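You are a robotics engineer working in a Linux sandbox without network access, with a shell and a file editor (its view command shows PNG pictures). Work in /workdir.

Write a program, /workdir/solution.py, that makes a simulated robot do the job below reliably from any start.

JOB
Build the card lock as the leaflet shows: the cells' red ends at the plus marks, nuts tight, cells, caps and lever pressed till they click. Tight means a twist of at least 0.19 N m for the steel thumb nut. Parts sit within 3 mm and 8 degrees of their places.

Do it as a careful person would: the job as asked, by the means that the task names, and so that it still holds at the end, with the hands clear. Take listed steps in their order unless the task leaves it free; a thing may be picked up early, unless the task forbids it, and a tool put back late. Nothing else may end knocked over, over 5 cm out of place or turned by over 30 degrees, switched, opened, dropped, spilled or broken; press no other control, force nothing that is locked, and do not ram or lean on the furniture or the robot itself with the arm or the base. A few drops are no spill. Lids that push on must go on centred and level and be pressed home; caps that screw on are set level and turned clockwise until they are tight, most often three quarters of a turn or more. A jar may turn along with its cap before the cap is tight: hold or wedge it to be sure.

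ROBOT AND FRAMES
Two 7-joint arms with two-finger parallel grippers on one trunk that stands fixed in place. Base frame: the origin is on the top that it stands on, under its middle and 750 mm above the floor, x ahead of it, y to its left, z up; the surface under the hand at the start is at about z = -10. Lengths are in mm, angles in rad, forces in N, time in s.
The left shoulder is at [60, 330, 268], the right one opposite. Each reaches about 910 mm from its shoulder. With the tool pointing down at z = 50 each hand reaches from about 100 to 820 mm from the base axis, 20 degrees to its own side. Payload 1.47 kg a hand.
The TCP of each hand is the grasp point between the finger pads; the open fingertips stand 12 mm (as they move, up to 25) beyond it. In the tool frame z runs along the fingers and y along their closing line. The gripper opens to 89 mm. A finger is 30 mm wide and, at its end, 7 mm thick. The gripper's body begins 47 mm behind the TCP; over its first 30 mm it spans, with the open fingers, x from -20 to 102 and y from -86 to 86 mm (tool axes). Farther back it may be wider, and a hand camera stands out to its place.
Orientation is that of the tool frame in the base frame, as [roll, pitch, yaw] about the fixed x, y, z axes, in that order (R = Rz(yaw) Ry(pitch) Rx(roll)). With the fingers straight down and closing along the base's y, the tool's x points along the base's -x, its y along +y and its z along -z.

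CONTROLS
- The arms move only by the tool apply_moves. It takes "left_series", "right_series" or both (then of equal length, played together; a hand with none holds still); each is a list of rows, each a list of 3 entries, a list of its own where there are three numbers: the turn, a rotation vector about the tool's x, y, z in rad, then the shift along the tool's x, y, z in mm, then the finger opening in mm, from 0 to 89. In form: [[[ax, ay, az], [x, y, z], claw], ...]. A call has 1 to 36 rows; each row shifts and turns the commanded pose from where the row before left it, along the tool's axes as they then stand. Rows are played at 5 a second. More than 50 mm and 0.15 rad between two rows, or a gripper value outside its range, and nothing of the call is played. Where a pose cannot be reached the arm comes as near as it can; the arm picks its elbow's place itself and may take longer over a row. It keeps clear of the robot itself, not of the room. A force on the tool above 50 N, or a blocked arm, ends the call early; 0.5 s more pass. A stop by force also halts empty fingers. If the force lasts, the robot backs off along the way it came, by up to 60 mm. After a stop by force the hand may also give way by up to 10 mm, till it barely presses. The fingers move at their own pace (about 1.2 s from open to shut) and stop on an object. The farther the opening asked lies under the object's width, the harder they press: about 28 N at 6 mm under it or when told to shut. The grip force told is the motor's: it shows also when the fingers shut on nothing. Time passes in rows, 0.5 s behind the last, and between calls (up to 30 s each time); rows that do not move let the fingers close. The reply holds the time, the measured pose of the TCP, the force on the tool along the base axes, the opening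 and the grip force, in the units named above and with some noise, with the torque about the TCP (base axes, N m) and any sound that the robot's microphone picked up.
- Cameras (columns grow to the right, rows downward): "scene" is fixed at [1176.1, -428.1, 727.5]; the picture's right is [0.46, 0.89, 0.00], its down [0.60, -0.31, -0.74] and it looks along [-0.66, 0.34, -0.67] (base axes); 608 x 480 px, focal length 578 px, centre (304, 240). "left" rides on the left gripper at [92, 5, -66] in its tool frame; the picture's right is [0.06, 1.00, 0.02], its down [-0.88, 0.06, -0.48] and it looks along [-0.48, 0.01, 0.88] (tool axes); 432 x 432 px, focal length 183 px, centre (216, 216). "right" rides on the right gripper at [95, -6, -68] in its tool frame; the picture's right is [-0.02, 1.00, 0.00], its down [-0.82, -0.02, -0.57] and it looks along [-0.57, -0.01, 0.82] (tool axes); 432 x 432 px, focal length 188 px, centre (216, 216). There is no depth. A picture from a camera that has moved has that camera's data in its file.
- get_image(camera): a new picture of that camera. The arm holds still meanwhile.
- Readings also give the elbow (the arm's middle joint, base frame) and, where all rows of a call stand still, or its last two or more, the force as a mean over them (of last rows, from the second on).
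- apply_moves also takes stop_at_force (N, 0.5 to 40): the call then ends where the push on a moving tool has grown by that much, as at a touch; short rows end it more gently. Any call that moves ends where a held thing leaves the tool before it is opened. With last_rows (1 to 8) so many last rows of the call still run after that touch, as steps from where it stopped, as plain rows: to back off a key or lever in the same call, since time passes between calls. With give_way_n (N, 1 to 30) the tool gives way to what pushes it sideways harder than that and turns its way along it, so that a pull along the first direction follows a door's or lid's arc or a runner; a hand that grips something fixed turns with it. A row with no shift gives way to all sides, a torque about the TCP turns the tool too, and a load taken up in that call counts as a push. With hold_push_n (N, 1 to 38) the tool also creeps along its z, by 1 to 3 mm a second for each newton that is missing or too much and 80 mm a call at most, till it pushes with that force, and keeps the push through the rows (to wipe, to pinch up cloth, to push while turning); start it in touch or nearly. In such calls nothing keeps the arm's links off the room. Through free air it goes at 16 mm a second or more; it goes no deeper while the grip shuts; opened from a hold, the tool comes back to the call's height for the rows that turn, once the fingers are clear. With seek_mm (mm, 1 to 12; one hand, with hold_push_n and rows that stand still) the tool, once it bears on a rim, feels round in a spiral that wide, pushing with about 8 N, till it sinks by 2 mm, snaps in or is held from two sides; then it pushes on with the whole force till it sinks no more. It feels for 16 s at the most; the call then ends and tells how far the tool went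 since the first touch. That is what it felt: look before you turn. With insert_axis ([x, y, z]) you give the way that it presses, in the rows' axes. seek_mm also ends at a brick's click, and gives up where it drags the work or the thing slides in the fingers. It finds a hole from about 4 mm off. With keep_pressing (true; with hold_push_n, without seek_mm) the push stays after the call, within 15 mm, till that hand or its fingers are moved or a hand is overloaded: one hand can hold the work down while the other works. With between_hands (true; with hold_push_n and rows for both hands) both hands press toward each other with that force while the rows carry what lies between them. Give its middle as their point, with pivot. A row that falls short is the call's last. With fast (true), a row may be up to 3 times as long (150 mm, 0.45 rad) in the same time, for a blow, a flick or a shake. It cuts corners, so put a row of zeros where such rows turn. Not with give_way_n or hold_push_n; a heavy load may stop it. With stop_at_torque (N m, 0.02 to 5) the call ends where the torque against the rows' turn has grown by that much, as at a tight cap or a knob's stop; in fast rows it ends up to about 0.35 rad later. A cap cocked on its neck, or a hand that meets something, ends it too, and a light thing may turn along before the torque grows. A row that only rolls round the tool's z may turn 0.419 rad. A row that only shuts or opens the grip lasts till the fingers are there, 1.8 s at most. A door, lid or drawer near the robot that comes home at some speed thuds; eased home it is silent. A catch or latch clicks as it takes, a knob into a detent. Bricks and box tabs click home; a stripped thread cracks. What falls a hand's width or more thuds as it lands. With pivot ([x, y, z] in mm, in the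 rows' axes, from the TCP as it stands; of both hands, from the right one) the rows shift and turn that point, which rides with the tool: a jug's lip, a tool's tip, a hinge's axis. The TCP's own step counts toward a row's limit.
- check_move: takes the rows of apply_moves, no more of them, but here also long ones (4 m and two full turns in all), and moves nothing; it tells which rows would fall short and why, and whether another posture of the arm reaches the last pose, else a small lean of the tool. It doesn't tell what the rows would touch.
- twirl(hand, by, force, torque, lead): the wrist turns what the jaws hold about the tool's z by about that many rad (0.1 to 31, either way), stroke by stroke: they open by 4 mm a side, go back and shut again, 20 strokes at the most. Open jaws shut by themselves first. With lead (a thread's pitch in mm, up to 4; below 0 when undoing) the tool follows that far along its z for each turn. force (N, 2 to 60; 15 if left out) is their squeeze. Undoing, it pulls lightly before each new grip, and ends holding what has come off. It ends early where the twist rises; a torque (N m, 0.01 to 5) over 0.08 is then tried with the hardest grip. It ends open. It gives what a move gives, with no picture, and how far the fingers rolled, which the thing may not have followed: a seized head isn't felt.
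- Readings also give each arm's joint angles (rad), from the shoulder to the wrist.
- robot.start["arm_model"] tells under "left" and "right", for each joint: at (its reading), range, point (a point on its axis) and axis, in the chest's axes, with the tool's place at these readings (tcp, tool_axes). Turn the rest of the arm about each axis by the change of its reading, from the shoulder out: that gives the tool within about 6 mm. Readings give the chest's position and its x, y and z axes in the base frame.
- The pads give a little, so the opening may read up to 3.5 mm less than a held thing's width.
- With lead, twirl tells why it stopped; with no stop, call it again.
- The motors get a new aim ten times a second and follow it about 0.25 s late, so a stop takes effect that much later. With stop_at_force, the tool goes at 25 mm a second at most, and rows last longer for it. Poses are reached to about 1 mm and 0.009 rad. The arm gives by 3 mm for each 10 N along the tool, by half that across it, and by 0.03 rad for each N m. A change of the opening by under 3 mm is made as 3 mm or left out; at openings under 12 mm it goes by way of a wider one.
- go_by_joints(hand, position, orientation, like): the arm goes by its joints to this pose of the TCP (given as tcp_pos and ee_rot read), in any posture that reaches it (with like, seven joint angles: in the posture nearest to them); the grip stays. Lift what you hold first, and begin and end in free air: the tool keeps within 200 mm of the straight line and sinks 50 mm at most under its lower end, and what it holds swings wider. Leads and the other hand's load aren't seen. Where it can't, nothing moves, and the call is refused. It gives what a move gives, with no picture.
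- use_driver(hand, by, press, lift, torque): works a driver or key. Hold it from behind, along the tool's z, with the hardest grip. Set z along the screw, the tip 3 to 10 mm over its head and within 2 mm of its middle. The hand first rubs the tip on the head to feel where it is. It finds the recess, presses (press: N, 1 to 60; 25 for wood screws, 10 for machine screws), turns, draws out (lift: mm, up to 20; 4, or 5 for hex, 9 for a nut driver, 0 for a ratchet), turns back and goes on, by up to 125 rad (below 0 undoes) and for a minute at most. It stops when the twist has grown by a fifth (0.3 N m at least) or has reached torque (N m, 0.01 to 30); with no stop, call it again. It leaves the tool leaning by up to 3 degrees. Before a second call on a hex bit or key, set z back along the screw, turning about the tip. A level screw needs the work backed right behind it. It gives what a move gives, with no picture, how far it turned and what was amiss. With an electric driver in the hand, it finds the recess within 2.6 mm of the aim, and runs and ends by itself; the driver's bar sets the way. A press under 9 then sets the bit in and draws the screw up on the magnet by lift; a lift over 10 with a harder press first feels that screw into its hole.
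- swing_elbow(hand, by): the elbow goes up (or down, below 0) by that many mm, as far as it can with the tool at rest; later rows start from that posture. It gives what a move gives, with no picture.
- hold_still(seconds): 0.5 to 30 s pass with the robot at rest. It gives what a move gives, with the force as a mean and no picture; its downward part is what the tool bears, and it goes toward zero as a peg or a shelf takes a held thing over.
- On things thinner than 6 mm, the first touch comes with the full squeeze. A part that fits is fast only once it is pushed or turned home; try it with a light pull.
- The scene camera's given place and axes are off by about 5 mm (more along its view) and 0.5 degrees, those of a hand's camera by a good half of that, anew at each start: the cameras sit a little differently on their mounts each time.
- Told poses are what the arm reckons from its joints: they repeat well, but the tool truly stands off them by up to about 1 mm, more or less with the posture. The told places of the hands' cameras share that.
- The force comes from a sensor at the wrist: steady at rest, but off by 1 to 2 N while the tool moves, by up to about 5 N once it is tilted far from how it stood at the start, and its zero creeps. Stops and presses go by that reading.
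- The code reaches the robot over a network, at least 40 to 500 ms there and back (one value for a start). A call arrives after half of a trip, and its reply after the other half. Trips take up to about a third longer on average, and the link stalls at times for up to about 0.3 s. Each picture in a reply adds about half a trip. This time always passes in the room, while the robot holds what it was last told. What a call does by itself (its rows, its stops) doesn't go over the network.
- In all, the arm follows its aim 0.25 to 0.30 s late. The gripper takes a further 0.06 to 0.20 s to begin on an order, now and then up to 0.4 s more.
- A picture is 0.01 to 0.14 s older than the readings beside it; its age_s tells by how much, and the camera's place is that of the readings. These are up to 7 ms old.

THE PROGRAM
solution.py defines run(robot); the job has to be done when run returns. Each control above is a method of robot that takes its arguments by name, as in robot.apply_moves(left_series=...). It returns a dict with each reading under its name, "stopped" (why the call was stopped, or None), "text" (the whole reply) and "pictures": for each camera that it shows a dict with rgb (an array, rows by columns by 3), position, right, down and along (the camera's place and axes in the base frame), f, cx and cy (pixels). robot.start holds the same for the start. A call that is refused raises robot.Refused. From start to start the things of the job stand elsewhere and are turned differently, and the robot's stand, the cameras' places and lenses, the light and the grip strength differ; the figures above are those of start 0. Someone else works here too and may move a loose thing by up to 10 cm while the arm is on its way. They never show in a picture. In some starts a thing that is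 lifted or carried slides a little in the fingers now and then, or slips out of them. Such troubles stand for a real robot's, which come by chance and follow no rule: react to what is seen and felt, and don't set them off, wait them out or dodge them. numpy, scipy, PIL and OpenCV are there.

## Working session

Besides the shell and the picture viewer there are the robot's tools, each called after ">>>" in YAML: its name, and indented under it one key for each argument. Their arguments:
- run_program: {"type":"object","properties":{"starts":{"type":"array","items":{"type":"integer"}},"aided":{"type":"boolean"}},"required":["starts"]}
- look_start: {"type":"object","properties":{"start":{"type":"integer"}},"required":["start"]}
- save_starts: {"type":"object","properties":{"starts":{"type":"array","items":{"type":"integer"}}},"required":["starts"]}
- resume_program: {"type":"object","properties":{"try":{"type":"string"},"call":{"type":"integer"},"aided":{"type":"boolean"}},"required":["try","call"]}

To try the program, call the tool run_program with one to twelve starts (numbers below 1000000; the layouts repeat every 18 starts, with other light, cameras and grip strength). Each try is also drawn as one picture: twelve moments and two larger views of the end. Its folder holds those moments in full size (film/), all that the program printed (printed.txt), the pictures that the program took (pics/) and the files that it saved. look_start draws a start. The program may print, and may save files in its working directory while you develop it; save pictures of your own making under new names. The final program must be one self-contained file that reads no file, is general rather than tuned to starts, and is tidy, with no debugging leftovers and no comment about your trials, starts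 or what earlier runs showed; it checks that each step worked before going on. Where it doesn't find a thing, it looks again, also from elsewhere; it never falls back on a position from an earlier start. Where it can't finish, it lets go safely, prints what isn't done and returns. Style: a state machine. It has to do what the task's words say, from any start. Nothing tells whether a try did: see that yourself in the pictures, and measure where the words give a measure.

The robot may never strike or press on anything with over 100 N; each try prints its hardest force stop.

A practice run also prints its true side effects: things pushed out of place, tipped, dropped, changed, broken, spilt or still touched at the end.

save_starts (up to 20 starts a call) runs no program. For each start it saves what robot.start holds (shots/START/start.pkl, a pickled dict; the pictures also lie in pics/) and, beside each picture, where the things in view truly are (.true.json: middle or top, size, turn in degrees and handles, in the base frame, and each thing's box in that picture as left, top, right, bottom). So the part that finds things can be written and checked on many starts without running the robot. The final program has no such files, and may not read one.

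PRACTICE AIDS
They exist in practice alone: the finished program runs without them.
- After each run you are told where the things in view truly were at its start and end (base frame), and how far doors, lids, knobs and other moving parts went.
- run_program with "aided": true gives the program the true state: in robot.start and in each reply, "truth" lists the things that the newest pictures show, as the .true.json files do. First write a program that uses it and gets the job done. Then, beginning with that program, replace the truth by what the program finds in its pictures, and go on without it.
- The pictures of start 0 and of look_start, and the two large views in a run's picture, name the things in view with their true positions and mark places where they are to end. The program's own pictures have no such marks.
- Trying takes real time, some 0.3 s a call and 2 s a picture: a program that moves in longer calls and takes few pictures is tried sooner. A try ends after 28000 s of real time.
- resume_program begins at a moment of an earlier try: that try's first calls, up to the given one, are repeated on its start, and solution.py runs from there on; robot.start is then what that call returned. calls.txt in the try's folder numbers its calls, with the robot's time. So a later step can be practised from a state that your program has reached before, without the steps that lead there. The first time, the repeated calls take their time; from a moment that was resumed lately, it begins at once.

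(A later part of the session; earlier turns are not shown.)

View /workdir/v/b.png

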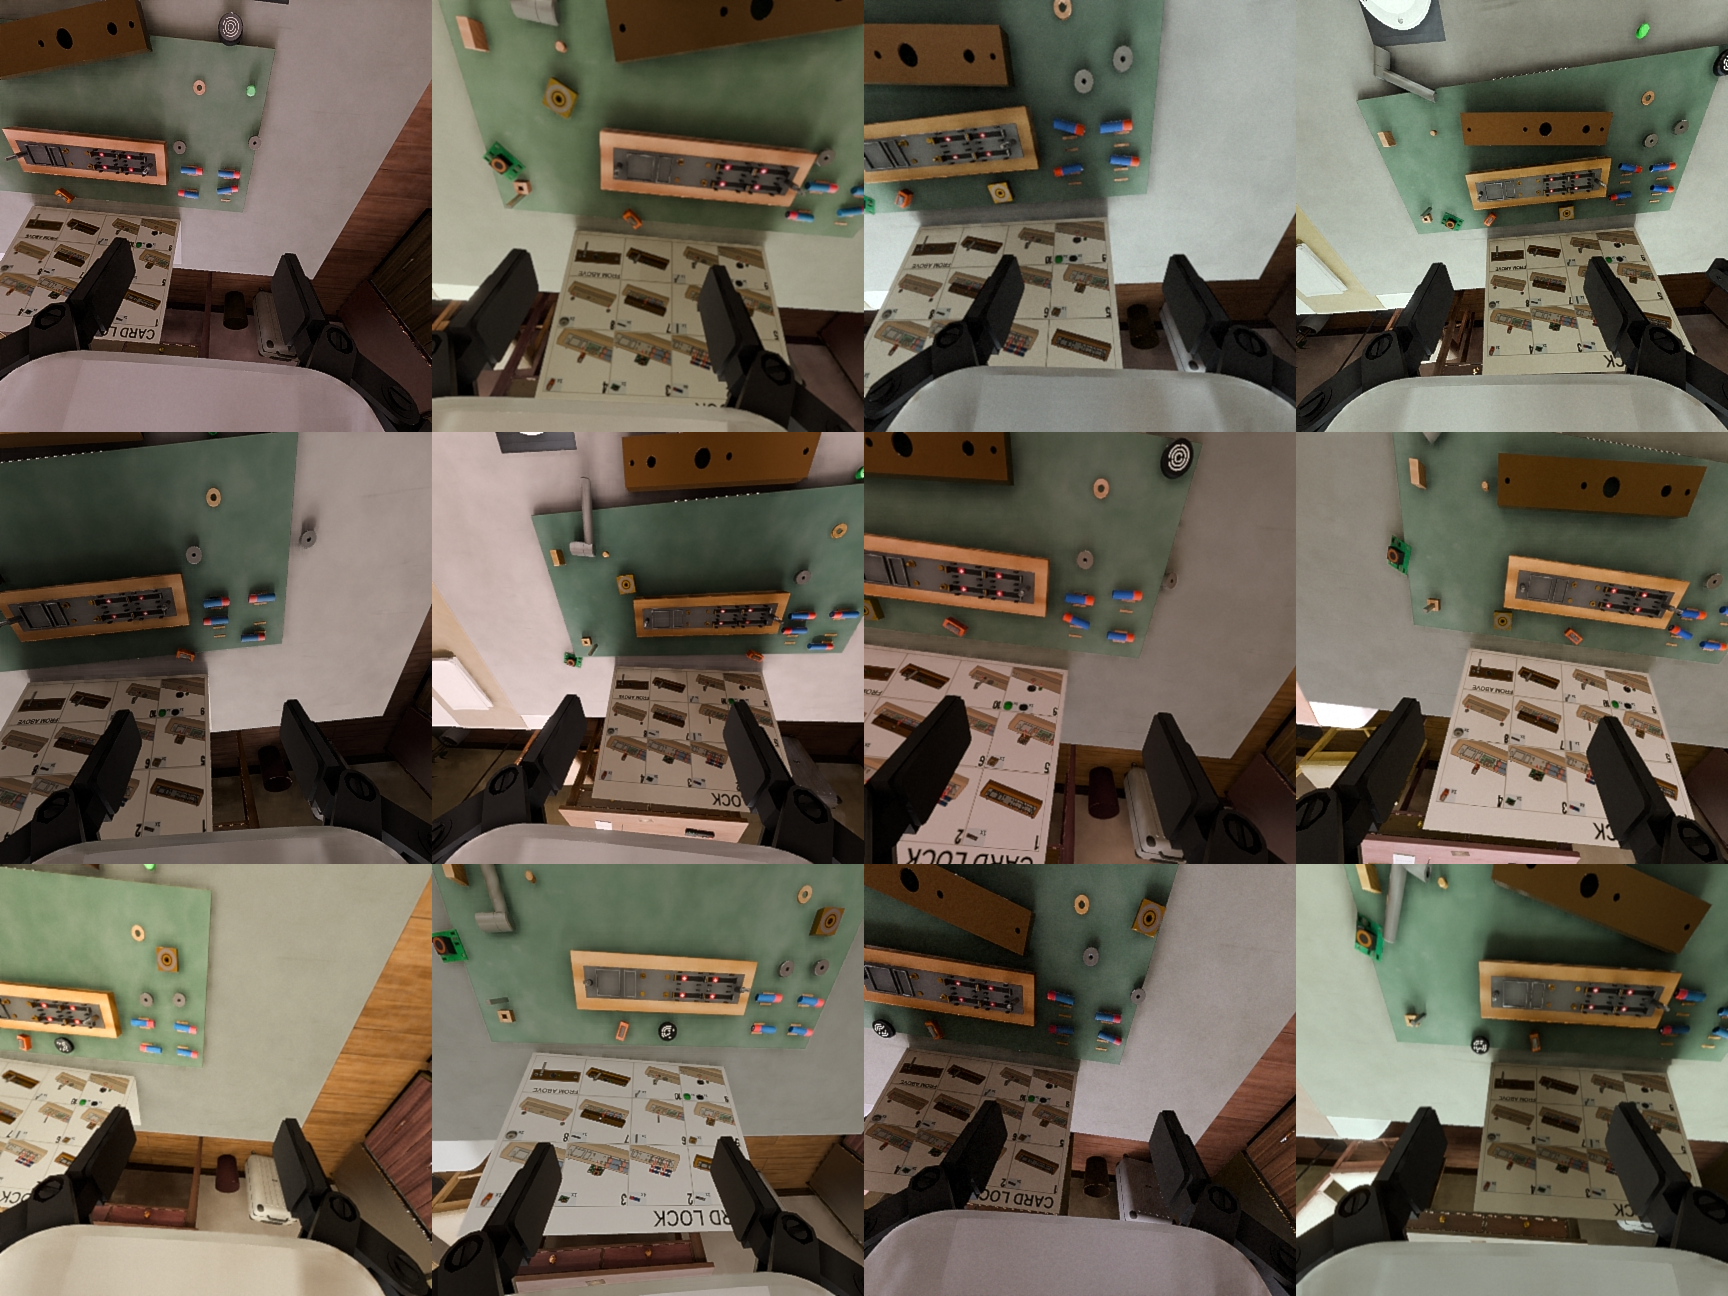

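>>> save_starts:
  starts: [18,19,20,21,22,23,24,25,26,27,28,29,30,31,32,33,34,35,36,54]

```text
shots/18: start.pkl, pics/000_scene.true.json, pics/000_right.true.json, pics/000_left.true.json
shots/19: start.pkl, pics/000_scene.true.json, pics/000_right.true.json, pics/000_left.true.json
shots/20: start.pkl, pics/000_scene.true.json, pics/000_right.true.json, pics/000_left.true.json
shots/21: start.pkl, pics/000_scene.true.json, pics/000_right.true.json, pics/000_left.true.json
shots/22: start.pkl, pics/000_scene.true.json, pics/000_right.true.json, pics/000_left.true.json
shots/23: start.pkl, pics/000_scene.true.json, pics/000_right.true.json, pics/000_left.true.json
shots/24: start.pkl, pics/000_scene.true.json, pics/000_right.true.json, pics/000_left.true.json
shots/25: start.pkl, pics/000_scene.true.json, pics/000_right.true.json, pics/000_left.true.json
shots/26: start.pkl, pics/000_scene.true.json, pics/000_right.true.json, pics/000_left.true.json
shots/27: start.pkl, pics/000_scene.true.json, pics/000_right.true.json, pics/000_left.true.json
shots/28: start.pkl, pics/000_scene.true.json, pics/000_right.true.json, pics/000_left.true.json
shots/29: start.pkl, pics/000_scene.true.json, pics/000_right.true.json, pics/000_left.true.json
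shots/30: start.pkl, pics/000_scene.true.json, pics/000_right.true.json, pics/000_left.true.json
shots/31: start.pkl, pics/000_scene.true.json, pics/000_right.true.json, pics/000_left.true.json
shots/32: start.pkl, pics/000_scene.true.json, pics/000_right.true.json, pics/000_left.true.json
shots/33: start.pkl, pics/000_scene.true.json, pics/000_right.true.json, pics/000_left.true.json
shots/34: start.pkl, pics/000_scene.true.json, pics/000_right.true.json, pics/000_left.true.json
shots/35: start.pkl, pics/000_scene.true.json, pics/000_right.true.json, pics/000_left.true.json
shots/36: start.pkl, pics/000_scene.true.json, pics/000_right.true.json, pics/000_left.true.json
shots/54: start.pkl, pics/000_scene.true.json, pics/000_right.true.json, pics/000_left.true.json
```

```bash
cd /workdir; cat > tab.py <<'E'
import json,pickle,numpy as np,sys
def truth(i):
    d={}
    for c in ['scene','left','right']:
        for t in json.load(open(f'shots/{i}/pics/000_{c}.true.json'))['things']:
            d[(t['name'],tuple(t['centre']))]=t
    return list(d.values())
if __name__=='__main__':
  T={int(i):truth(i) for i in sys.argv[1:]}
  names=sorted({t['name'] for i in T for t in T[i]})
  for n in names:
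    print(n)
    for i in T:
        L=[t for t in T[i] if t['name']==n]
        print('  ',i,' | '.join(f"{[int(x) for x in t['centre']]} y{int(t['yaw'])} t{t['tilt']}" for t in L), [int(x) for x in L[0]['size']] if L else '', [int(x) for x in L[0]['foot_top_z']] if L else '')
E
python3 tab.py 0 18 36 54 1 19 13 31 | grep -A8 -E "chassis|lever|nut|cover"
python3 -c "
import cv2,numpy as np
ims=[cv2.imread(f'shots/{i}/pics/000_scene.png') for i in [0,18,36,1,19,31]]
cv2.imwrite('v/b.png',np.vstack([np.hstack(ims[r*3:r*3+3]) for r in range(2)]))"
```

```text
bronze lock cover
   0 [618, -135, 17] y155 t0 [284, 57, 29] [2, 32]
   18 [618, -135, 17] y155 t0 [284, 57, 29] [2, 32]
   36 [618, -135, 17] y155 t0 [284, 57, 29] [2, 32]
   54 [618, -135, 17] y155 t0 [284, 57, 29] [2, 32]
   1 [221, 34, 26] y103 t0 [288, 58, 30] [11, 41]
   19 [221, 34, 26] y103 t0 [288, 58, 30] [11, 41]
   13 [188, -163, 19] y-93 t9 [269, 54, 28] [-1, 39]
   31 [188, -163, 19] y-93 t9 [269, 54, 28] [-1, 39]
--
door lever
   0 [862, -80, 13] y-55 t90 [24, 118, 45] [-1, 26]
   18 [862, -80, 13] y-55 t90 [24, 118, 45] [-1, 26]
   36 [862, -80, 13] y-55 t90 [24, 118, 45] [-1, 26]
   54 [862, -80, 13] y-55 t90 [24, 118, 45] [-1, 26]
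   1 [194, -189, 20] y177 t90 [24, 119, 46] [4, 35]
   19 [194, -189, 20] y177 t90 [24, 119, 46] [4, 35]
   13 [288, -269, 20] y154 t90 [22, 111, 43] [7, 33]
   31 [288, -269, 20] y154 t90 [22, 111, 43] [7, 33]
--
lock chassis
   0 [568, 45, 40] y3 t0 [314, 88, 76] [2, 78]
   18 [568, 45, 40] y3 t0 [314, 88, 76] [2, 78]
   36 [568, 45, 40] y3 t0 [314, 88, 76] [2, 78]
   54 [568, 45, 40] y3 t0 [314, 88, 76] [2, 78]
   1 [405, 40, 49] y-90 t0 [318, 90, 77] [11, 87]
   19 [405, 40, 49] y-90 t0 [318, 90, 77] [11, 87]
   13 [408, -11, 46] y-88 t0 [297, 83, 71] [10, 82]
   31 [408, -11, 46] y-88 t0 [297, 83, 71] [10, 82]
--
steel thumb nut
   0 [306, -28, 10] y-69 t0 | [363, -18, 10] y-21 t0 [25, 25, 15] [2, 17]
   18 [306, -28, 10] y-69 t0 | [363, -18, 10] y-21 t0 [25, 25, 15] [2, 17]
   36 [306, -28, 10] y-69 t0 | [363, -18, 10] y-21 t0 [25, 25, 15] [2, 17]
   54 [306, -28, 10] y-69 t0 | [363, -18, 10] y-21 t0 [25, 25, 15] [2, 17]
   1 [342, 381, 18] y-88 t0 | [367, 227, 18] y-68 t0 [26, 26, 15] [11, 26]
   19 [342, 381, 18] y-88 t0 | [367, 227, 18] y-68 t0 [26, 26, 15] [11, 26]
   13 [359, 324, 10] y39 t90 | [363, 203, 17] y29 t0 [24, 24, 14] [-6, 26]
   31 [359, 325, 10] y39 t90 | [363, 204, 17] y30 t0 [24, 24, 14] [-6, 26]
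```

View /workdir/v/b.png

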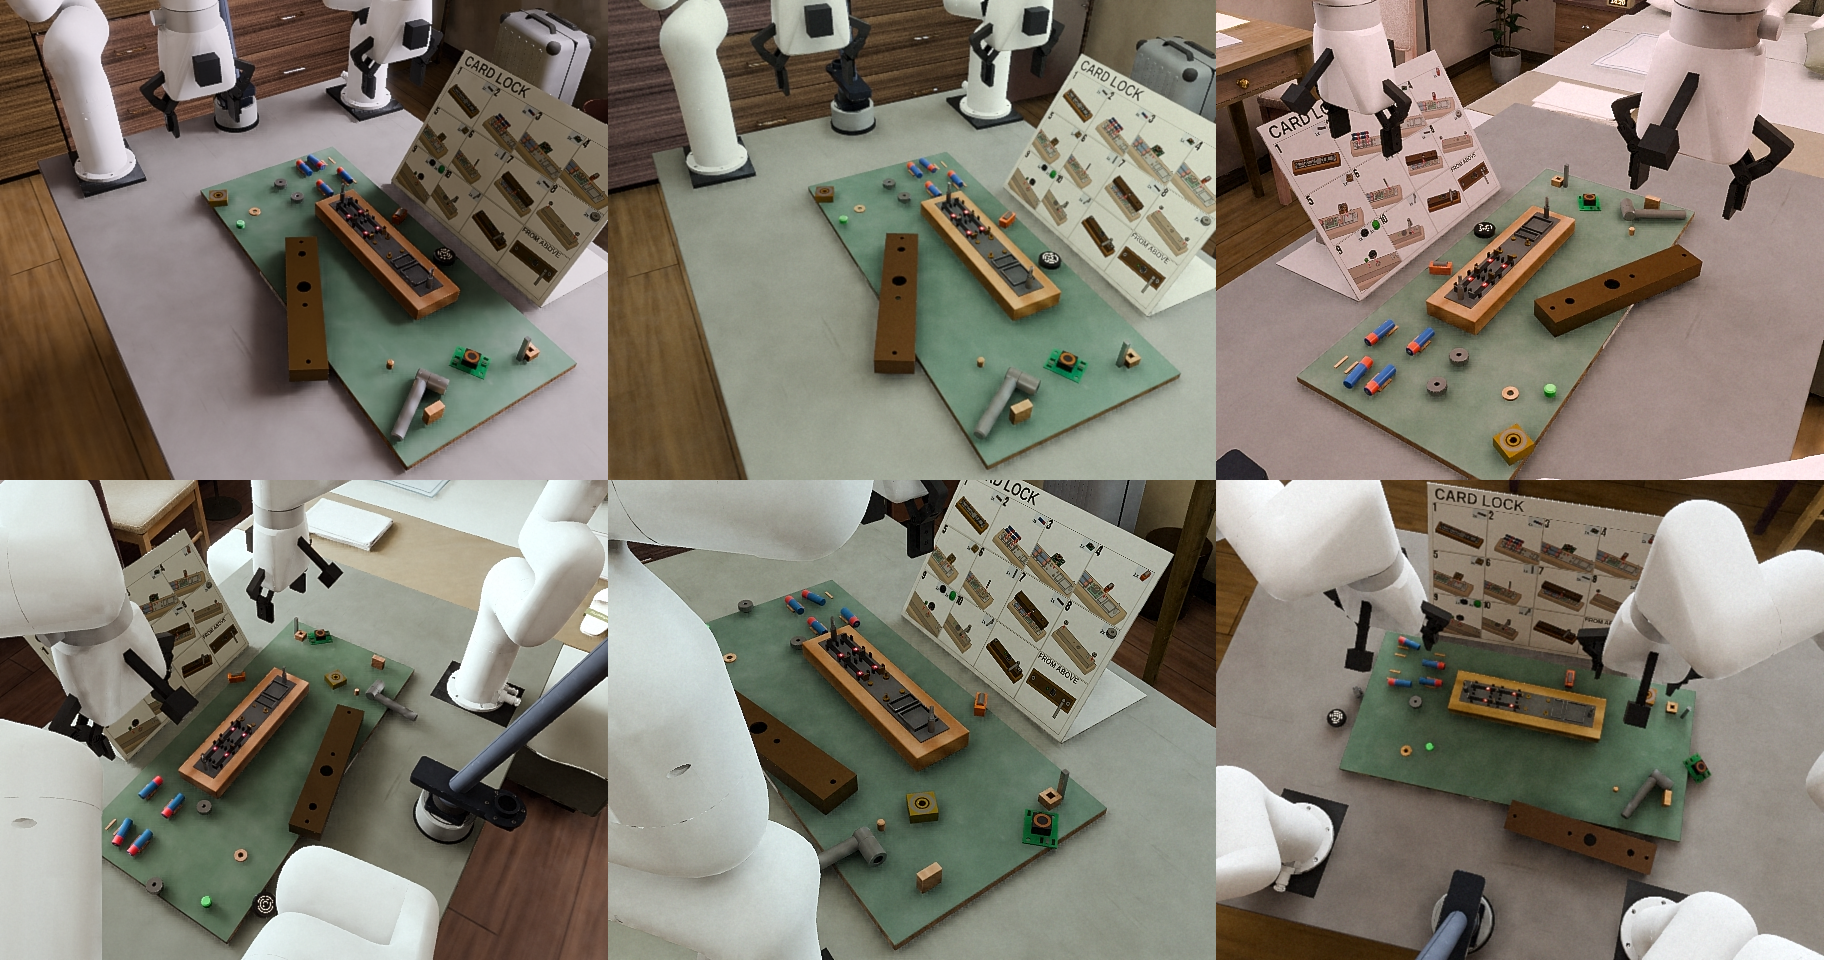

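```bash
cd /workdir; mkdir -p dev; cat > dev/base0.py <<'E'
import numpy as np, cv2, json, pickle, time
from scipy.spatial.transform import Rotation as Ro
np.set_printoptions(precision=2,suppress=True,linewidth=200)
def Rz(a): return Ro.from_rotvec([0,0,a]).as_matrix()
def Ry(a): return Ro.from_rotvec([0,a,0]).as_matrix()
def Rx(a): return Ro.from_rotvec([a,0,0]).as_matrix()
DOWN=np.diag([-1.,1,-1])
class Bot:
    def __init__(s,robot):
        s.r=robot; s.last=robot.start; s.grip={h:89 if robot.start[h+'_grip_width']>85 else 0 for h in('left','right')}
        s.cam={}
        for h in('left','right'):
            if h in robot.start['pictures']:
                p,R=s.pose(h); c=robot.start['pictures'][h]
                s.cam[h]=(R.T@(c['position']-p), R.T@np.c_[c['right'],c['down'],c['along']])
    def pose(s,h): return np.array(s.last[h+'_tcp_pos']),Ro.from_euler('xyz',s.last[h+'_ee_rot']).as_matrix()
    def rows(s,h,p1,R1,g=None,step=40,rs=0.13,n=None):
        p0,R0=s.pose(h)
        if g is not None: s.grip[h]=g
        rv=Ro.from_matrix(R0.T@R1).as_rotvec()
        n=n or max(1,int(np.ceil(max(np.linalg.norm(p1-p0)/step,np.linalg.norm(rv)/rs))))
        out=[]
        for i in range(n):
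            R=R0@Ro.from_rotvec(rv*i/n).as_matrix()
            out.append([(rv/n).tolist(),(R.T@(p1-p0)/n).tolist(),s.grip[h]])
        return out
    def go(s,h,p1,R1=None,g=None,step=40,rs=0.13,n=None,**kw):
        if R1 is None: R1=s.pose(h)[1]
        rows=s.rows(h,np.array(p1,float),R1,g,step,rs,n)
        for i in range(0,len(rows),36):
            s.last=s.r.apply_moves(**{h+'_series':rows[i:i+36]},**kw)
            if s.last['stopped']: print('STOP',s.last['stopped']);break
        p,R=s.pose(h)
        print('go',h,np.array(p1),'err',p-p1,Ro.from_matrix(R.T@R1).magnitude().round(4),s.last[h+'_joint angles'],s.last['time_s'])
        return s.last
    def campose(s,h,target,along,down,dist):
        a=np.array(along,float);a/=np.linalg.norm(a);d=np.array(down,float);d-=a*(a@d);d/=np.linalg.norm(d)
        C=np.c_[np.cross(d,a),d,a]; R=Ro.from_matrix(C@s.cam[h][1].T).as_matrix()
        return np.array(target)-a*dist-R@s.cam[h][0],R
    def pic(s,h):
        r=s.r.get_image(camera=h); return r
E
cat dev/base0.py > solution.py; cat >> solution.py <<'E'
def run(robot):
    b=Bot(robot)
    print([m for m in dir(robot) if not m.startswith('_')])
    T=robot.start['truth']; print(T)
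    r=b.go('left',[300,350,330]); print({k:v for k,v in r.items() if k!='pictures'}, r['pictures'].keys())
    r=b.pic('right'); print({k:v for k,v in r.items() if k!='pictures'}, r['pictures'].keys())
    L=np.array([649,-19,126.]); Rl=Rz(np.radians(-5))
    # leaflet
    for u in (-140,-45,45,140):
      for v in (-85,0,85):
        tgt=L+Rl@np.array([v*0.57,u,v*0.82])
        p,R=b.campose('right',tgt,Rl@[0.82,0,-0.57],Rl@[0.57,0,0.82],135)
        b.go('right',p,R); b.pic('right')
    b.go('right',[420,-100,300],DOWN)
    print(robot.check_move(right_series=b.rows('right',np.array([860,-80,10.]),DOWN,n=4))) 
    print(robot.check_move(right_series=b.rows('right',np.array([960,-80,10.]),DOWN,n=4))['text']) 
E
```

```text
(no output)
```

>>> run_program:
  starts: [9]
  aided: true

```text
start 9: the program crashed; ended at 1 s after 1 calls; force stops 0; side effects: none; picture: runs/004_start9/film.png
truly, at the start (base frame, mm): spring cassette middle [500.0, -23.0, 17.0], turned 72.0 degrees; square spindle middle [434.0, -229.0, 34.0], turned -69.0 degrees; clutch motor middle [315.0, 19.0, 19.0], turned 41.0 degrees; reader circuit middle [359.0, -268.0, 17.0], turned -120.0 degrees; bronze lock cover middle [205.0, 184.0, 23.0], turned 81.0 degrees; lock cell middle [489.0, 322.0, 16.0], turned 85.0 degrees; lock cell middle [483.0, 230.0, 16.0], turned -99.0 degrees; lock cell middle [417.0, 347.0, 16.0], turned 81.0 degrees; lock cell middle [410.0, 259.0, 16.0], turned 84.0 degrees; steel thumb nut middle [343.0, 333.0, 16.0], turned -141.0 degrees; steel thumb nut middle [344.0, 250.0, 16.0], turned 138.0 degrees; round reader cap middle [300.0, 404.0, 7.0], turned -170.0 degrees; green signal lens middle [163.0, 22.0, 4.0], turned -142.0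 degrees; door lever middle [152.0, -189.0, 14.0], turned -158.0 degrees; card lock leaflet middle [649.0, -19.0, 126.0], turned -95.0 degrees; lock chassis middle [394.0, 41.0, 46.0], turned -95.0 degrees
truly, at the end (base frame, mm): spring cassette middle [500.0, -23.0, 17.0], turned 72.0 degrees; square spindle middle [434.0, -229.0, 34.0], turned -69.0 degrees; clutch motor middle [315.0, 19.0, 19.0], turned 41.0 degrees; reader circuit middle [359.0, -268.0, 17.0], turned -120.0 degrees; bronze lock cover middle [205.0, 184.0, 23.0], turned 81.0 degrees; lock cell middle [489.0, 322.0, 16.0], turned 85.0 degrees; lock cell middle [483.0, 230.0, 16.0], turned -99.0 degrees; lock cell middle [417.0, 347.0, 16.0], turned 81.0 degrees; lock cell middle [410.0, 259.0, 16.0], turned 84.0 degrees; steel thumb nut middle [343.0, 333.0, 16.0], turned -141.0 degrees; steel thumb nut middle [344.0, 250.0, 16.0], turned 138.0 degrees; round reader cap middle [300.0, 404.0, 7.0], turned -170.0 degrees; green signal lens middle [163.0, 22.0, 4.0], turned -142.0 degrees; door lever middle [152.0, -189.0, 14.0], turned -158.0 degrees; card lock leaflet middle [649.0, -19.0, 126.0], turned -95.0 degrees; lock chassis middle [394.0, 41.0, 46.0], turned -95.0 degrees
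, 'centre': [359.0, -268.0, 17.0], 'size': [52.0, 40.0, 15.0], 'yaw': -120.0, 'tilt': 0, 'foot_top_z': [9.0, 24.0]}, {'name': 'bronze lock cover', 'centre': [205.0, 184.0, 23.0], 'size': [279.0, 56.0, 29.0], 'yaw': 81.0, 'tilt': 0, 'foot_top_z': [9.0, 38.0]}, {'name': 'lock cell', 'centre': [489.0, 322.0, 16.0], 'size': [48.0, 14.0, 14.0], 'yaw': 85.0, 'tilt': 15, 'foot_top_z': [7.0, 24.0]}, {'name': 'lock cell', 'centre': [483.0, 230.0, 16.0], 'size': [48.0, 14.0, 14.0], 'yaw': -99.0, 'tilt': 15, 'foot_top_z': [7.0, 24.0]}, {'name': 'lock cell', 'centre': [417.0, 347.0, 16.0], 'size': [48.0, 14.0, 14.0], 'yaw': 81.0, 'tilt': 15, 'foot_top_z': [7.0, 24.0]}, {'name': 'lock cell', 'centre': [410.0, 259.0, 16.0], 'size': [48.0, 14.0, 14.0], 'yaw': 84.0, 'tilt': 15, 'foot_top_z': [7.0, 24.0]}, {'name': 'steel thumb nut', 'centre': [343.0, 333.0, 16.0], 'size': [25.0, 25.0, 14.0], 'yaw': -141.0, 'tilt': 0, 'foot_top_z': [9.0, 23.0]}, {'name': 'steel thumb nut', 'centre': [344.0, 250.0, 16.0], 'size': [25.0, 25.0, 14.0], 'yaw': 138.0, 'tilt': 0, 'foot_top_z': [9.0, 23.0]}, {'name': 'round reader cap', 'centre': [300.0, 404.0, 7.0], 'size': [38.0, 38.0, 13.0], 'yaw': -170.0, 'tilt': 19, 'foot_top_z': [-7.0, 21.0]}, {'name': 'green signal lens', 'centre': [163.0, 22.0, 4.0], 'size': [15.0, 15.0, 13.0], 'yaw': -142.0, 'tilt': 0, 'foot_top_z': [-2.0, 11.0]}, {'name': 'door lever', 'centre': [152.0, -189.0, 14.0], 'size': [23.0, 115.0, 44.0], 'yaw': -158.0, 'tilt': 90, 'foot_top_z': [-5.0, 34.0]}, {'name': 'card lock leaflet', 'centre': [649.0, -19.0, 126.0], 'size': [405.0, 186.0, 256.0], 'yaw': -95.0, 'tilt': 0, 'foot_top_z': [-2.0, 254.0]}, {'name': 'lock chassis', 'centre': [394.0, 41.0, 46.0], 'size': [308.0, 86.0, 74.0], 'yaw': -95.0, 'tilt': 0, 'foot_top_z': [9.0, 83.0]}]
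Traceback (most recent call last):
  File "solution.py", line 46, in run
    r=b.go('left',[300,350,330]); print({k:v for k,v in r.items() if k!='pictures'}, r['pictures'].keys())
  File "solution.py", line 34, in go
    print('go',h,np.array(p1),'err',p-p1,Ro.from_matrix(R.T@R1).magnitude().round(4),s.last[h+'_joint angles'],s.last['time_s'])
                                         ^^^^^^^^^^^^^^^^^^^^^^^^^^^^^^^^^^^^^^^^
AttributeError: 'float' object has no attribute 'round'
```

```bash
cd /workdir; sed -i 's/Ro.from_matrix(R.T@R1).magnitude().round(4)/round(Ro.from_matrix(R.T@R1).magnitude(),4)/' solution.py dev/base0.py; sed -i 's/; print(T)//' solution.py
```

```text
(no output)
```

>>> run_program:
  starts: [9]
  aided: true

```text
start 9: the program ran to its end; ended at 24 s after 29 calls; force stops 0; side effects: none; picture: runs/005_start9/film.png
truly, at the start (base frame, mm): spring cassette middle [500.0, -23.0, 17.0], turned 72.0 degrees; square spindle middle [434.0, -229.0, 34.0], turned -69.0 degrees; clutch motor middle [315.0, 19.0, 19.0], turned 41.0 degrees; reader circuit middle [359.0, -268.0, 17.0], turned -120.0 degrees; bronze lock cover middle [205.0, 184.0, 23.0], turned 81.0 degrees; lock cell middle [489.0, 322.0, 16.0], turned 85.0 degrees; lock cell middle [483.0, 230.0, 16.0], turned -99.0 degrees; lock cell middle [417.0, 347.0, 16.0], turned 81.0 degrees; lock cell middle [410.0, 259.0, 16.0], turned 84.0 degrees; steel thumb nut middle [343.0, 333.0, 16.0], turned -141.0 degrees; steel thumb nut middle [344.0, 250.0, 16.0], turned 138.0 degrees; round reader cap middle [300.0, 404.0, 7.0], turned -170.0 degrees; green signal lens middle [163.0, 22.0, 4.0], turned -142.0 degrees; door lever middle [152.0, -189.0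, 14.0], turned -158.0 degrees; card lock leaflet middle [649.0, -19.0, 126.0], turned -95.0 degrees; lock chassis middle [394.0, 41.0, 46.0], turned -95.0 degrees
truly, at the end (base frame, mm): spring cassette middle [500.0, -23.0, 17.0], turned 72.0 degrees; square spindle middle [434.0, -229.0, 34.0], turned -69.0 degrees; clutch motor middle [315.0, 19.0, 19.0], turned 41.0 degrees; reader circuit middle [359.0, -268.0, 17.0], turned -120.0 degrees; bronze lock cover middle [205.0, 184.0, 23.0], turned 81.0 degrees; lock cell middle [489.0, 322.0, 16.0], turned 85.0 degrees; lock cell middle [483.0, 230.0, 16.0], turned -99.0 degrees; lock cell middle [417.0, 347.0, 16.0], turned 81.0 degrees; lock cell middle [410.0, 259.0, 16.0], turned 84.0 degrees; steel thumb nut middle [343.0, 333.0, 16.0], turned -141.0 degrees; steel thumb nut middle [344.0, 250.0, 16.0], turned 138.0 degrees; round reader cap middle [300.0, 404.0, 7.0], turned -170.0 degrees; green signal lens middle [163.0, 22.0, 4.0], turned -142.0 degrees; door lever middle [152.0, -189.0, 14.0], turned -158.0 degrees; lock chassis middle [394.0, 41.0, 46.0], turned -95.0 degrees; card lock board middle [351.0, 45.0, 16.0], turned -95.0 degrees
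retched; short by 13.0 mm and 0.0 rad; no clear posture reaches the last pose from here)', 'truth': [{'name': 'spring cassette', 'centre': [500.0, -23.0, 17.0], 'size': [35.0, 35.0, 15.0], 'yaw': 72.0, 'tilt': 0, 'foot_top_z': [9.0, 24.0]}, {'name': 'square spindle', 'centre': [434.0, -229.0, 34.0], 'size': [8.0, 8.0, 50.0], 'yaw': -69.0, 'tilt': 0, 'foot_top_z': [9.0, 59.0]}, {'name': 'clutch motor', 'centre': [315.0, 19.0, 19.0], 'size': [15.0, 35.0, 21.0], 'yaw': 41.0, 'tilt': 0, 'foot_top_z': [9.0, 30.0]}, {'name': 'reader circuit', 'centre': [359.0, -268.0, 17.0], 'size': [52.0, 40.0, 15.0], 'yaw': -120.0, 'tilt': 0, 'foot_top_z': [9.0, 24.0]}, {'name': 'bronze lock cover', 'centre': [205.0, 184.0, 23.0], 'size': [279.0, 56.0, 29.0], 'yaw': 81.0, 'tilt': 0, 'foot_top_z': [9.0, 38.0]}, {'name': 'lock cell', 'centre': [489.0, 322.0, 16.0], 'size': [48.0, 14.0, 14.0], 'yaw': 85.0, 'tilt': 15, 'foot_top_z': [7.0, 24.0]}, {'name': 'lock cell', 'centre': [483.0, 230.0, 16.0], 'size': [48.0, 14.0, 14.0], 'yaw': -99.0, 'tilt': 15, 'foot_top_z': [7.0, 24.0]}, {'name': 'lock cell', 'centre': [417.0, 347.0, 16.0], 'size': [48.0, 14.0, 14.0], 'yaw': 81.0, 'tilt': 15, 'foot_top_z': [7.0, 24.0]}, {'name': 'lock cell', 'centre': [410.0, 259.0, 16.0], 'size': [48.0, 14.0, 14.0], 'yaw': 84.0, 'tilt': 15, 'foot_top_z': [7.0, 24.0]}, {'name': 'steel thumb nut', 'centre': [343.0, 333.0, 16.0], 'size': [25.0, 25.0, 14.0], 'yaw': -141.0, 'tilt': 0, 'foot_top_z': [9.0, 23.0]}, {'name': 'steel thumb nut', 'centre': [344.0, 250.0, 16.0], 'size': [25.0, 25.0, 14.0], 'yaw': 138.0, 'tilt': 0, 'foot_top_z': [9.0, 23.0]}, {'name': 'round reader cap', 'centre': [300.0, 404.0, 7.0], 'size': [38.0, 38.0, 13.0], 'yaw': -170.0, 'tilt': 19, 'foot_top_z': [-7.0, 21.0]}, {'name': 'green signal lens', 'centre':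 [163.0, 22.0, 4.0], 'size': [15.0, 15.0, 13.0], 'yaw': -142.0, 'tilt': 0, 'foot_top_z': [-2.0, 11.0]}, {'name': 'door lever', 'centre': [152.0, -189.0, 14.0], 'size': [23.0, 115.0, 44.0], 'yaw': -158.0, 'tilt': 90, 'foot_top_z': [-5.0, 34.0]}, {'name': 'lock chassis', 'centre': [394.0, 41.0, 46.0], 'size': [308.0, 86.0, 74.0], 'yaw': -95.0, 'tilt': 0, 'foot_top_z': [9.0, 83.0]}, {'name': 'card lock board', 'centre': [351.0, 45.0, 16.0], 'size': [673.0, 317.0, 37.0], 'yaw': -95.0, 'tilt': 0, 'foot_top_z': [-2.0, 35.0]}], 'pictures': {}}
right hand would fall short: row 3, 4 (row 3: the arm is stretched; short by 104.0 mm and 0.0 rad; no clear posture reaches the last pose from here)
```

```bash
cd /workdir; ls runs; d=$(ls -d runs/* | tail -1); ls $d $d/pics | head -60; cut -c1-2500 $d/printed.txt; head -5 $d/calls.txt
```

```text
002_start9
004_start9
005_start9
runs/005_start9:
calls.txt
film
film.png
pics
printed.txt
solution.py

runs/005_start9/pics:
000_left.json
000_left.png
000_right.json
000_right.png
000_scene.json
000_scene.png
002_right.json
002_right.png
004_right.json
004_right.png
006_right.json
006_right.png
009_right.json
009_right.png
011_right.json
011_right.png
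013_right.json
013_right.png
015_right.json
015_right.png
018_right.json
018_right.png
020_right.json
020_right.png
022_right.json
022_right.png
024_right.json
024_right.png
027_right.json
027_right.png
029_right.json
029_right.png
['Refused', 'start']
go left [300 350 330] err [ 0.   0.2 -0.5] 0.0051 [0.668, -0.963, -0.435, 2.398, -0.347, 1.644, -2.766] 1.2
{'stopped': None, 'text': "time_s: 1.2\nleft_tcp_pos: [300.0, 350.2, 329.5]\nleft_ee_rot: [-3.129, 0.007, 3.14]\nleft_ft_force: [0.1, 0.3, 0.1]\nleft_ft_torque: [-0.02, 0.02, 0.0]\nleft_grip_width: 88.9\nleft_grip_force: 0.0\nleft_joint angles: [0.668, -0.963, -0.435, 2.398, -0.347, 1.644, -2.766]\nleft_elbow: [-93.9, 479.9, 474.2]\nright_tcp_pos: [448.3, -113.8, 275.6]\nright_ee_rot: [3.14, 0.0, 3.141]\nright_ft_force: [0.0, 0.0, -0.1]\nright_ft_torque: [0.0, 0.0, 0.0]\nright_grip_width: 88.9\nright_grip_force: 0.0\nright_joint angles: [0.621, -0.11, -0.11, 2.025, -0.012, 1.227, -2.623]\nright_elbow: [79.0, -323.0, 565.0]\nleft joints allow a turn about the tool's z of: [1.571, -6.283]\nchest position: [0.1, -0.0, 268.2]\nchest axes: [[1.0, 0.0, 0.0], [0.0, 1.0, 0.0], [0.0, 0.0, 1.0]]", 'time_s': 1.2, 'left_tcp_pos': [300.0, 350.2, 329.5], 'left_ee_rot': [-3.129, 0.007, 3.14], 'left_ft_force': [0.1, 0.3, 0.1], 'left_ft_torque': [-0.02, 0.02, 0.0], 'left_grip_width': 88.9, 'left_grip_force': 0.0, 'left_joint angles': [0.668, -0.963, -0.435, 2.398, -0.347, 1.644, -2.766], 'left_elbow': [-93.9, 479.9, 474.2], 'right_tcp_pos': [448.3, -113.8, 275.6], 'right_ee_rot': [3.14, 0.0, 3.141], 'right_ft_force': [0.0, 0.0, -0.1], 'right_ft_torque': [0.0, 0.0, 0.0], 'right_grip_width': 88.9, 'right_grip_force': 0.0, 'right_joint angles': [0.621, -0.11, -0.11, 2.025, -0.012, 1.227, -2.623], 'right_elbow': [79.0, -323.0, 565.0], "left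 joints allow a turn about the tool's z of": [1.571, -6.283], 'chest position': [0.1, -0.0, 268.2], 'chest axes': [[1.0, 0.0, 0.0], [0.0, 1.0, 0.0], [0.0, 0.0, 1.0]], 'truth': [{'name': 'spring cassette', 'centre': [500.0, -23.0, 17.0], 'size': [35.0, 35.0, 15.0], 'yaw': 72.0, 'tilt': 0, 'foot_top_z': [9.0, 24.0]}, {'name': 'square spindle', 'centre': [434.0, -229.0, 34.0], 'size': [8.0, 8.0, 50.0], 'yaw': -69.0, 'tilt': 0, 'foot_top_z': [9.0, 59.0]}, {'name': 'clutch motor', 'centre': [315.0, 19.0, 19.0], 'size': [15.0, 35.0, 21.0], 'yaw': 41.0, 'tilt': 0, 'foot_top_z': [9.0, 30.0]}, {'name': 'reader circuit', 'centre': [359.0, -268.0, 17.0], 'size': [52.0, 40.0, 15.0], 'yaw': -120.0, 'tilt': 0, 'foot_top_z': [9.0, 24.0]}, {'name': 'bronze lock cover', 'centre': [205.0, 184.0, 23.0], 'size': [279.0, 56.0, 29.0], 'yaw': 81.0, 'tilt': 0, 'foot_top_z': [9.0, 38.0]}, {'name': 'lock cell', 'centre': [489.0, 322.0, 16.0], 'size': [48.0, 14.0, 14.0], 'yaw': 85.0, 'tilt': 15, 'foot_top_z': [7.0, 24.0]}, {'name': 'lock cell', 'centre': [483.0, 230.0
{'stopped': None, 'text': 'taken', 'taken': '', 'truth': [{'name': 'spring cassette', 'centre': [500.0, -23.0, 17.0], 'size': [35.0, 35.0, 15.0], 'yaw': 72.0, 'tilt': 0, 'foot_top_z': [9.0, 24.0]}, {'name': 'square spindle', 'centre': [434.0, -229.0, 34.0], 'size': [8.0, 8.0, 50.0], 'yaw': -69.0, 'tilt': 0, 'foot_top_z': [9.0, 59.0]}, {'name': 'clutch motor', 'centre': [315.0, 19.0, 19.0], 'size': [15.0, 35.0, 21.0], 'yaw': 41.0, 'tilt': 0, 'foot_top_z': [9.0, 30.0]}, {'name': 'reader circuit', 'centre': [359.0, -268.0, 17.0], 'size': [52.0, 40.0, 15.0], 'yaw': -120.0, 'tilt': 0, 'foot_top_z': [9.0, 24.0]}, {'name': 'bronze lock cover', 'centre': [205.0, 184.0, 23.0], 'size': [279.0, 56.0, 29.0], 'yaw': 81.0, 'tilt': 0, 'foot_top_z':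 [9.0, 38.0]}, {'name': 'lock cell', 'centre': [489.0, 322.0, 16.0], 'size': [48.0, 14.0, 14.0], 'yaw': 85.0, 'tilt': 15, 'foot_top_z': [7.0, 24.0]}, {'name': 'lock cell', 'centre': [483.0, 230.0, 16.0], 'size': [48.0, 14.0, 14.0], 'yaw': -99.0, 'tilt': 15, 'foot_top_z': [7.0, 24.0]}, {'name': 'lock cell', 'centre': [417.0, 347.0, 16.0], 'size': [48.0, 14.0, 14.0], 'yaw': 81.0, 'tilt': 15, 'foot_top_z': [7.0, 24.0]}, {'name': 'lock cell', 'centre': [410.0, 259.0, 16.0], 'size': [48.0, 14.0, 14.0], 'yaw': 84.0, 'tilt': 15, 'foot_top_z': [7.0, 24.0]}, {'name': 'steel thumb nut', 'centre': [343.0, 333.0, 16.0], 'size': [25.0, 25.0, 14.0], 'yaw': -141.0, 'tilt': 0, 'foot_top_z': [9.0, 23.0]}, {'name': 'steel thumb nut', 'centre': [344.0, 250.0, 16.0], 'size': [25.0, 25.0, 14.0], 'yaw': 138.0, 'tilt': 0, 'foot_top_z': [9.0, 23.0]}, {'name': 'round reader cap', 'centre': [300.0, 404.0, 7.0], 'size': [38.0, 38.0, 13.0], 'yaw': -170.0, 'tilt': 19, 'foot_top_z': [-7.0, 21.0]}, {'name': 'green signal lens', 'centre': [163.0, 22.0, 4.0], 'size': [15.0, 15.0, 13.0], 'yaw': -142.0, 'tilt': 0, 'foot_top_z': [-2.0, 11.0]}, {'name': 'door lever', 'centre': [152.0, -189.0, 14.0], 'size': [23.0, 115.0, 44.0], 'yaw': -158.0, 'tilt': 90, 'foot_top_z': [-5.0, 34.0]}, {'name': 'card lock leaflet', 'centre': [649.0, -19.0, 126.0], 'size': [405.0, 186.0, 256.0], 'yaw': -95.0, 'tilt': 0, 'foot_top_z': [-2.0, 254.0]}, {'name': 'lock chassis', 'centre': [394.0, 41.0, 46.0], 'size': [308.0, 86.0, 74.0], 'yaw': -95.0, 'tilt': 0, 'foot_top_z': [9.0, 83.0]}]} dict_keys(['right'])
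go right [ 584.05 -163.84  108.64] err [0.05 0.74 0.06] 0.0031 [0.56, 0.251, -0.258, 2.271, -0.503, 0.225, -2.196] 3.4
go right [ 632.31 -168.07  178.34] err [-0.11 -0.73  0.26] 0.0005 [0.449, 0.23, -0.155, 2.068, -0.312, 0.436, -2.426] 4.9
go right [ 680.58 -172.29  248.04] err [-0.28  0.49 -0.54] 0.0021 [0.389, 0.279, -0.113, 1.792, -0.208, 0.649, -2.564] 6.3
go right [592.33 -69.2  108.64] err [ 1.07 -1.5   0.36] 0.0043 [0.698, 0.375, -0.227, 2.07, -0.494, 0.354, -2.049] 8.1
go right [640.59 -73.43 178.34] err [-0.39  1.63 -0.84] 0.0005 [0.59, 0.367, -0.138, 1.862, -0.356, 0.548, -2.248] 9.6
go right [688.86 -77.65 248.04] err [ 0.74 -0.15  0.76] 0.0021 [0.511, 0.424, -0.094, 1.573, -0.26, 0.757, -2.402] 11.0
go right [600.17  20.45 108.64] err [-0.67 -0.85 -0.84] 0.0028 [0.787, 0.527, -0.18, 1.822, -0.459, 0.492, -1.967] 12.8
go right [648.44  16.23 178.34] err [ 0.16  1.17 -0.44] 0.0032 [0.682, 0.539, -0.108, 1.588, -0.361, 0.686, -2.147] 14.3
go right [696.7   12.01 248.04] err [-0.1  -0.21  0.26] 0.0042 [0.607, 0.62, -0.066, 1.262, -0.29, 0.906, -2.293] 15.8
go right [608.45 115.09 108.64] err [ 0.95 -0.29 -0.74] 0.0021 [0.857, 0.745, -0.136, 1.445, -0.4, 0.682, -1.941] 17.7
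go right [656.72 110.87 178.34] err [0.08 0.43 0.46] 0.0047 [0.773, 0.791, -0.091, 1.166, -0.34, 0.887, -2.091] 19.3
go right [704.98 106.65 248.04] err [-0.18 -0.65 -0.44] 0.0065 [0.696, 1.044, -0.058, 0.536, -0.272, 1.225, -2.264] 20.9
go right [ 420 -100  300] err [-0.9  0.3  0.8] 0.0057 [0.571, -0.18, 0.002, 2.025, -0.005, 1.293, -2.567] 23.8
{'stopped': None, 'text': 'right hand would fall short: row 3, 4 (row 3: the arm is stretched; short by 13.0 mm and 0.0 rad; no clear posture reaches the last pose from here)', 'right hand would fall short': 'row 3, 4 (row 3: the arm is stretched; short by 13.0 mm and 0.0 rad; no clear posture reaches the last pose from here)', 'truth': [{'name': 'spring cassette', 'centre': [500.0, -23.0, 17.0], 'size': [35.0, 35.0, 15.0], 'yaw': 72.0, 'tilt': 0, 'foot_top_z': [9.0, 24.0]}, {'name': 'square spindle', 'centre': [434.0, -229.0, 34.0], 'size': [8.0, 8.0, 50.0], 'yaw': -69.0, 'tilt': 0, 'foot_top_z': [9.0, 59.0]}, {'name': 'clutch motor', 'centre': [315.0, 19.0, 19.0], 'size': [15.0, 35.0, 21.0], 'yaw': 41.0, 'tilt': 0, 'foot_top_z': [9.0, 30.0]}, {'name': 'reader circuit', 'centre': [359.0, -268.0, 17.0], 'size': [52.0, 40.0, 15.0], 'yaw': -120.0, 'tilt': 0, 'foot_top_z': [9.0, 24.0]}, {'name': 'bronze lock cover', 'centre': [205.0, 184.0, 23.0], 'size': [279.0, 56.0, 29.0], 'yaw': 81.0, 'tilt': 0, 'foot_top_z': [9.0, 38.0]}, {'name': 'lock cell', 'centre': [489.0, 322.0, 16.0], 'size': [48.0, 14.0, 14.0], 'yaw': 85.0, 'tilt': 15, 'foot_top_z': [7.0, 24.0]}, {'name': 'lock cell', 'centre': [483.0, 230.0, 16.0], 'size': [48.0, 14.0, 14.0], 'yaw': -99.0, 'tilt': 15, 'foot_top_z': [7.0, 24.0]}, {'name': 'lock cell', 'centre': [417.0, 347.0, 16.0], 'size': [48.0, 14.0, 14.0], 'yaw': 81.0, 'tilt': 15, 'foot_top_z': [7.0, 24.0]}, {'name':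 'lock cell', 'centre': [410.0, 259.0, 16.0], 'size': [48.0, 14.0, 14.0], 'yaw': 84.0, 'tilt': 15, 'foot_top_z': [7.0, 24.0]}, {'name': 'steel thumb nut', 'centre': [343.0, 333.0, 16.0], 'size': [25.0, 25.0, 14.0], 'yaw': -141.0, 'tilt': 0, 'foot_top_z': [9.0, 23.0]}, {'name': 'steel thumb nut', 'centre': [344.0, 250.0, 16.0], 'size': [25.0, 25.0, 14.0], 'yaw': 138.0, 'tilt': 0, 'foot_top_z': [9.0, 23.0]}, {'name': 'round reader cap', 'centre': [300.0, 404.0, 7.0], 'size': [38.0, 38.0, 13.0], 'yaw': -170.0, 'tilt': 19, 'foot_top_z': [-7.0, 21.0]}, {'name': 'green signal lens', 'centre': [163.0, 22.0, 4.0], 'size': [15.0, 15.0, 13.0], 'yaw': -142.0, 'tilt': 0, 'foot_top_z': [-2.0, 11.0]}, {'name': 'door lever', 'centre': [152.0, -189.0, 14.0], 'size': [23.0, 115.0, 44.0], 'yaw': -158.0, 'tilt': 90, 'foot_top_z': [-5.0, 34.0]}, {'name': 'lock chassis', 'centre': [394.0, 41.0, 46.0], 'size': [308.0, 86.0, 74.0], 'yaw': -95.0, 'tilt': 0, 'foot_top_z': [9.0, 83.0]}, {'name': 'card lock board', 'centre': [351.0, 45.0, 16.0], 'size': [67
right hand would fall short: row 3, 4 (row 3: the arm is stretched; short by 104.0 mm and 0.0 rad; no clear posture reaches the last pose from here)
1 1.2 s apply_moves
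2 1.4 s get_image
3 3.4 s apply_moves
4 3.5 s get_image
5 4.9 s apply_moves
```

```bash
cd /workdir; cat > mont.py <<'E'
import sys,cv2,numpy as np,glob,os
# usage: mont.py out cols scale rot files...
out,cols,sc,rot=sys.argv[1],int(sys.argv[2]),float(sys.argv[3]),sys.argv[4]
crop=os.environ.get('CROP')
ims=[]
for f in sys.argv[5:]:
    im=cv2.imread(f)
    if crop:
        a=[int(x) for x in crop.split(',')]; im=im[a[1]:a[3],a[0]:a[2]]
    if 'r' in rot: im=im[::-1,::-1]
    if 'g' in rot: im=(255*(im/255.)**0.6).astype(np.uint8)
    im=cv2.resize(im,None,fx=sc,fy=sc,interpolation=cv2.INTER_CUBIC if sc>1 else cv2.INTER_AREA)
    cv2.putText(im,os.path.basename(f)[:-4],(3,14),0,0.5,(0,255,255),1)
    ims.append(im)
H=max(i.shape[0] for i in ims);W=max(i.shape[1] for i in ims)
ims=[cv2.copyMakeBorder(i,0,H-i.shape[0],0,W-i.shape[1],0) for i in ims]
while len(ims)%cols: ims.append(ims[0]*0)
cv2.imwrite(out,np.vstack([np.hstack(ims[i:i+cols]) for i in range(0,len(ims),cols)]))
E
cd runs/005_start9/pics; CROP=110,110,330,310 python3 /workdir/mont.py /workdir/v/a.png 4 2.3 r 029_right.png 022_right.png 015_right.png 009_right.png 027_right.png 020_right.png 013_right.png 006_right.png 024_right.png 018_right.png 011_right.png 004_right.png; cat ../calls.txt | sed -n 5,12p
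```

```text
5 4.9 s apply_moves
6 5.0 s get_image
7 6.3 s apply_moves
8 6.4 s get_image
9 8.1 s apply_moves
10 8.2 s get_image
11 9.6 s apply_moves
12 9.7 s get_image
```

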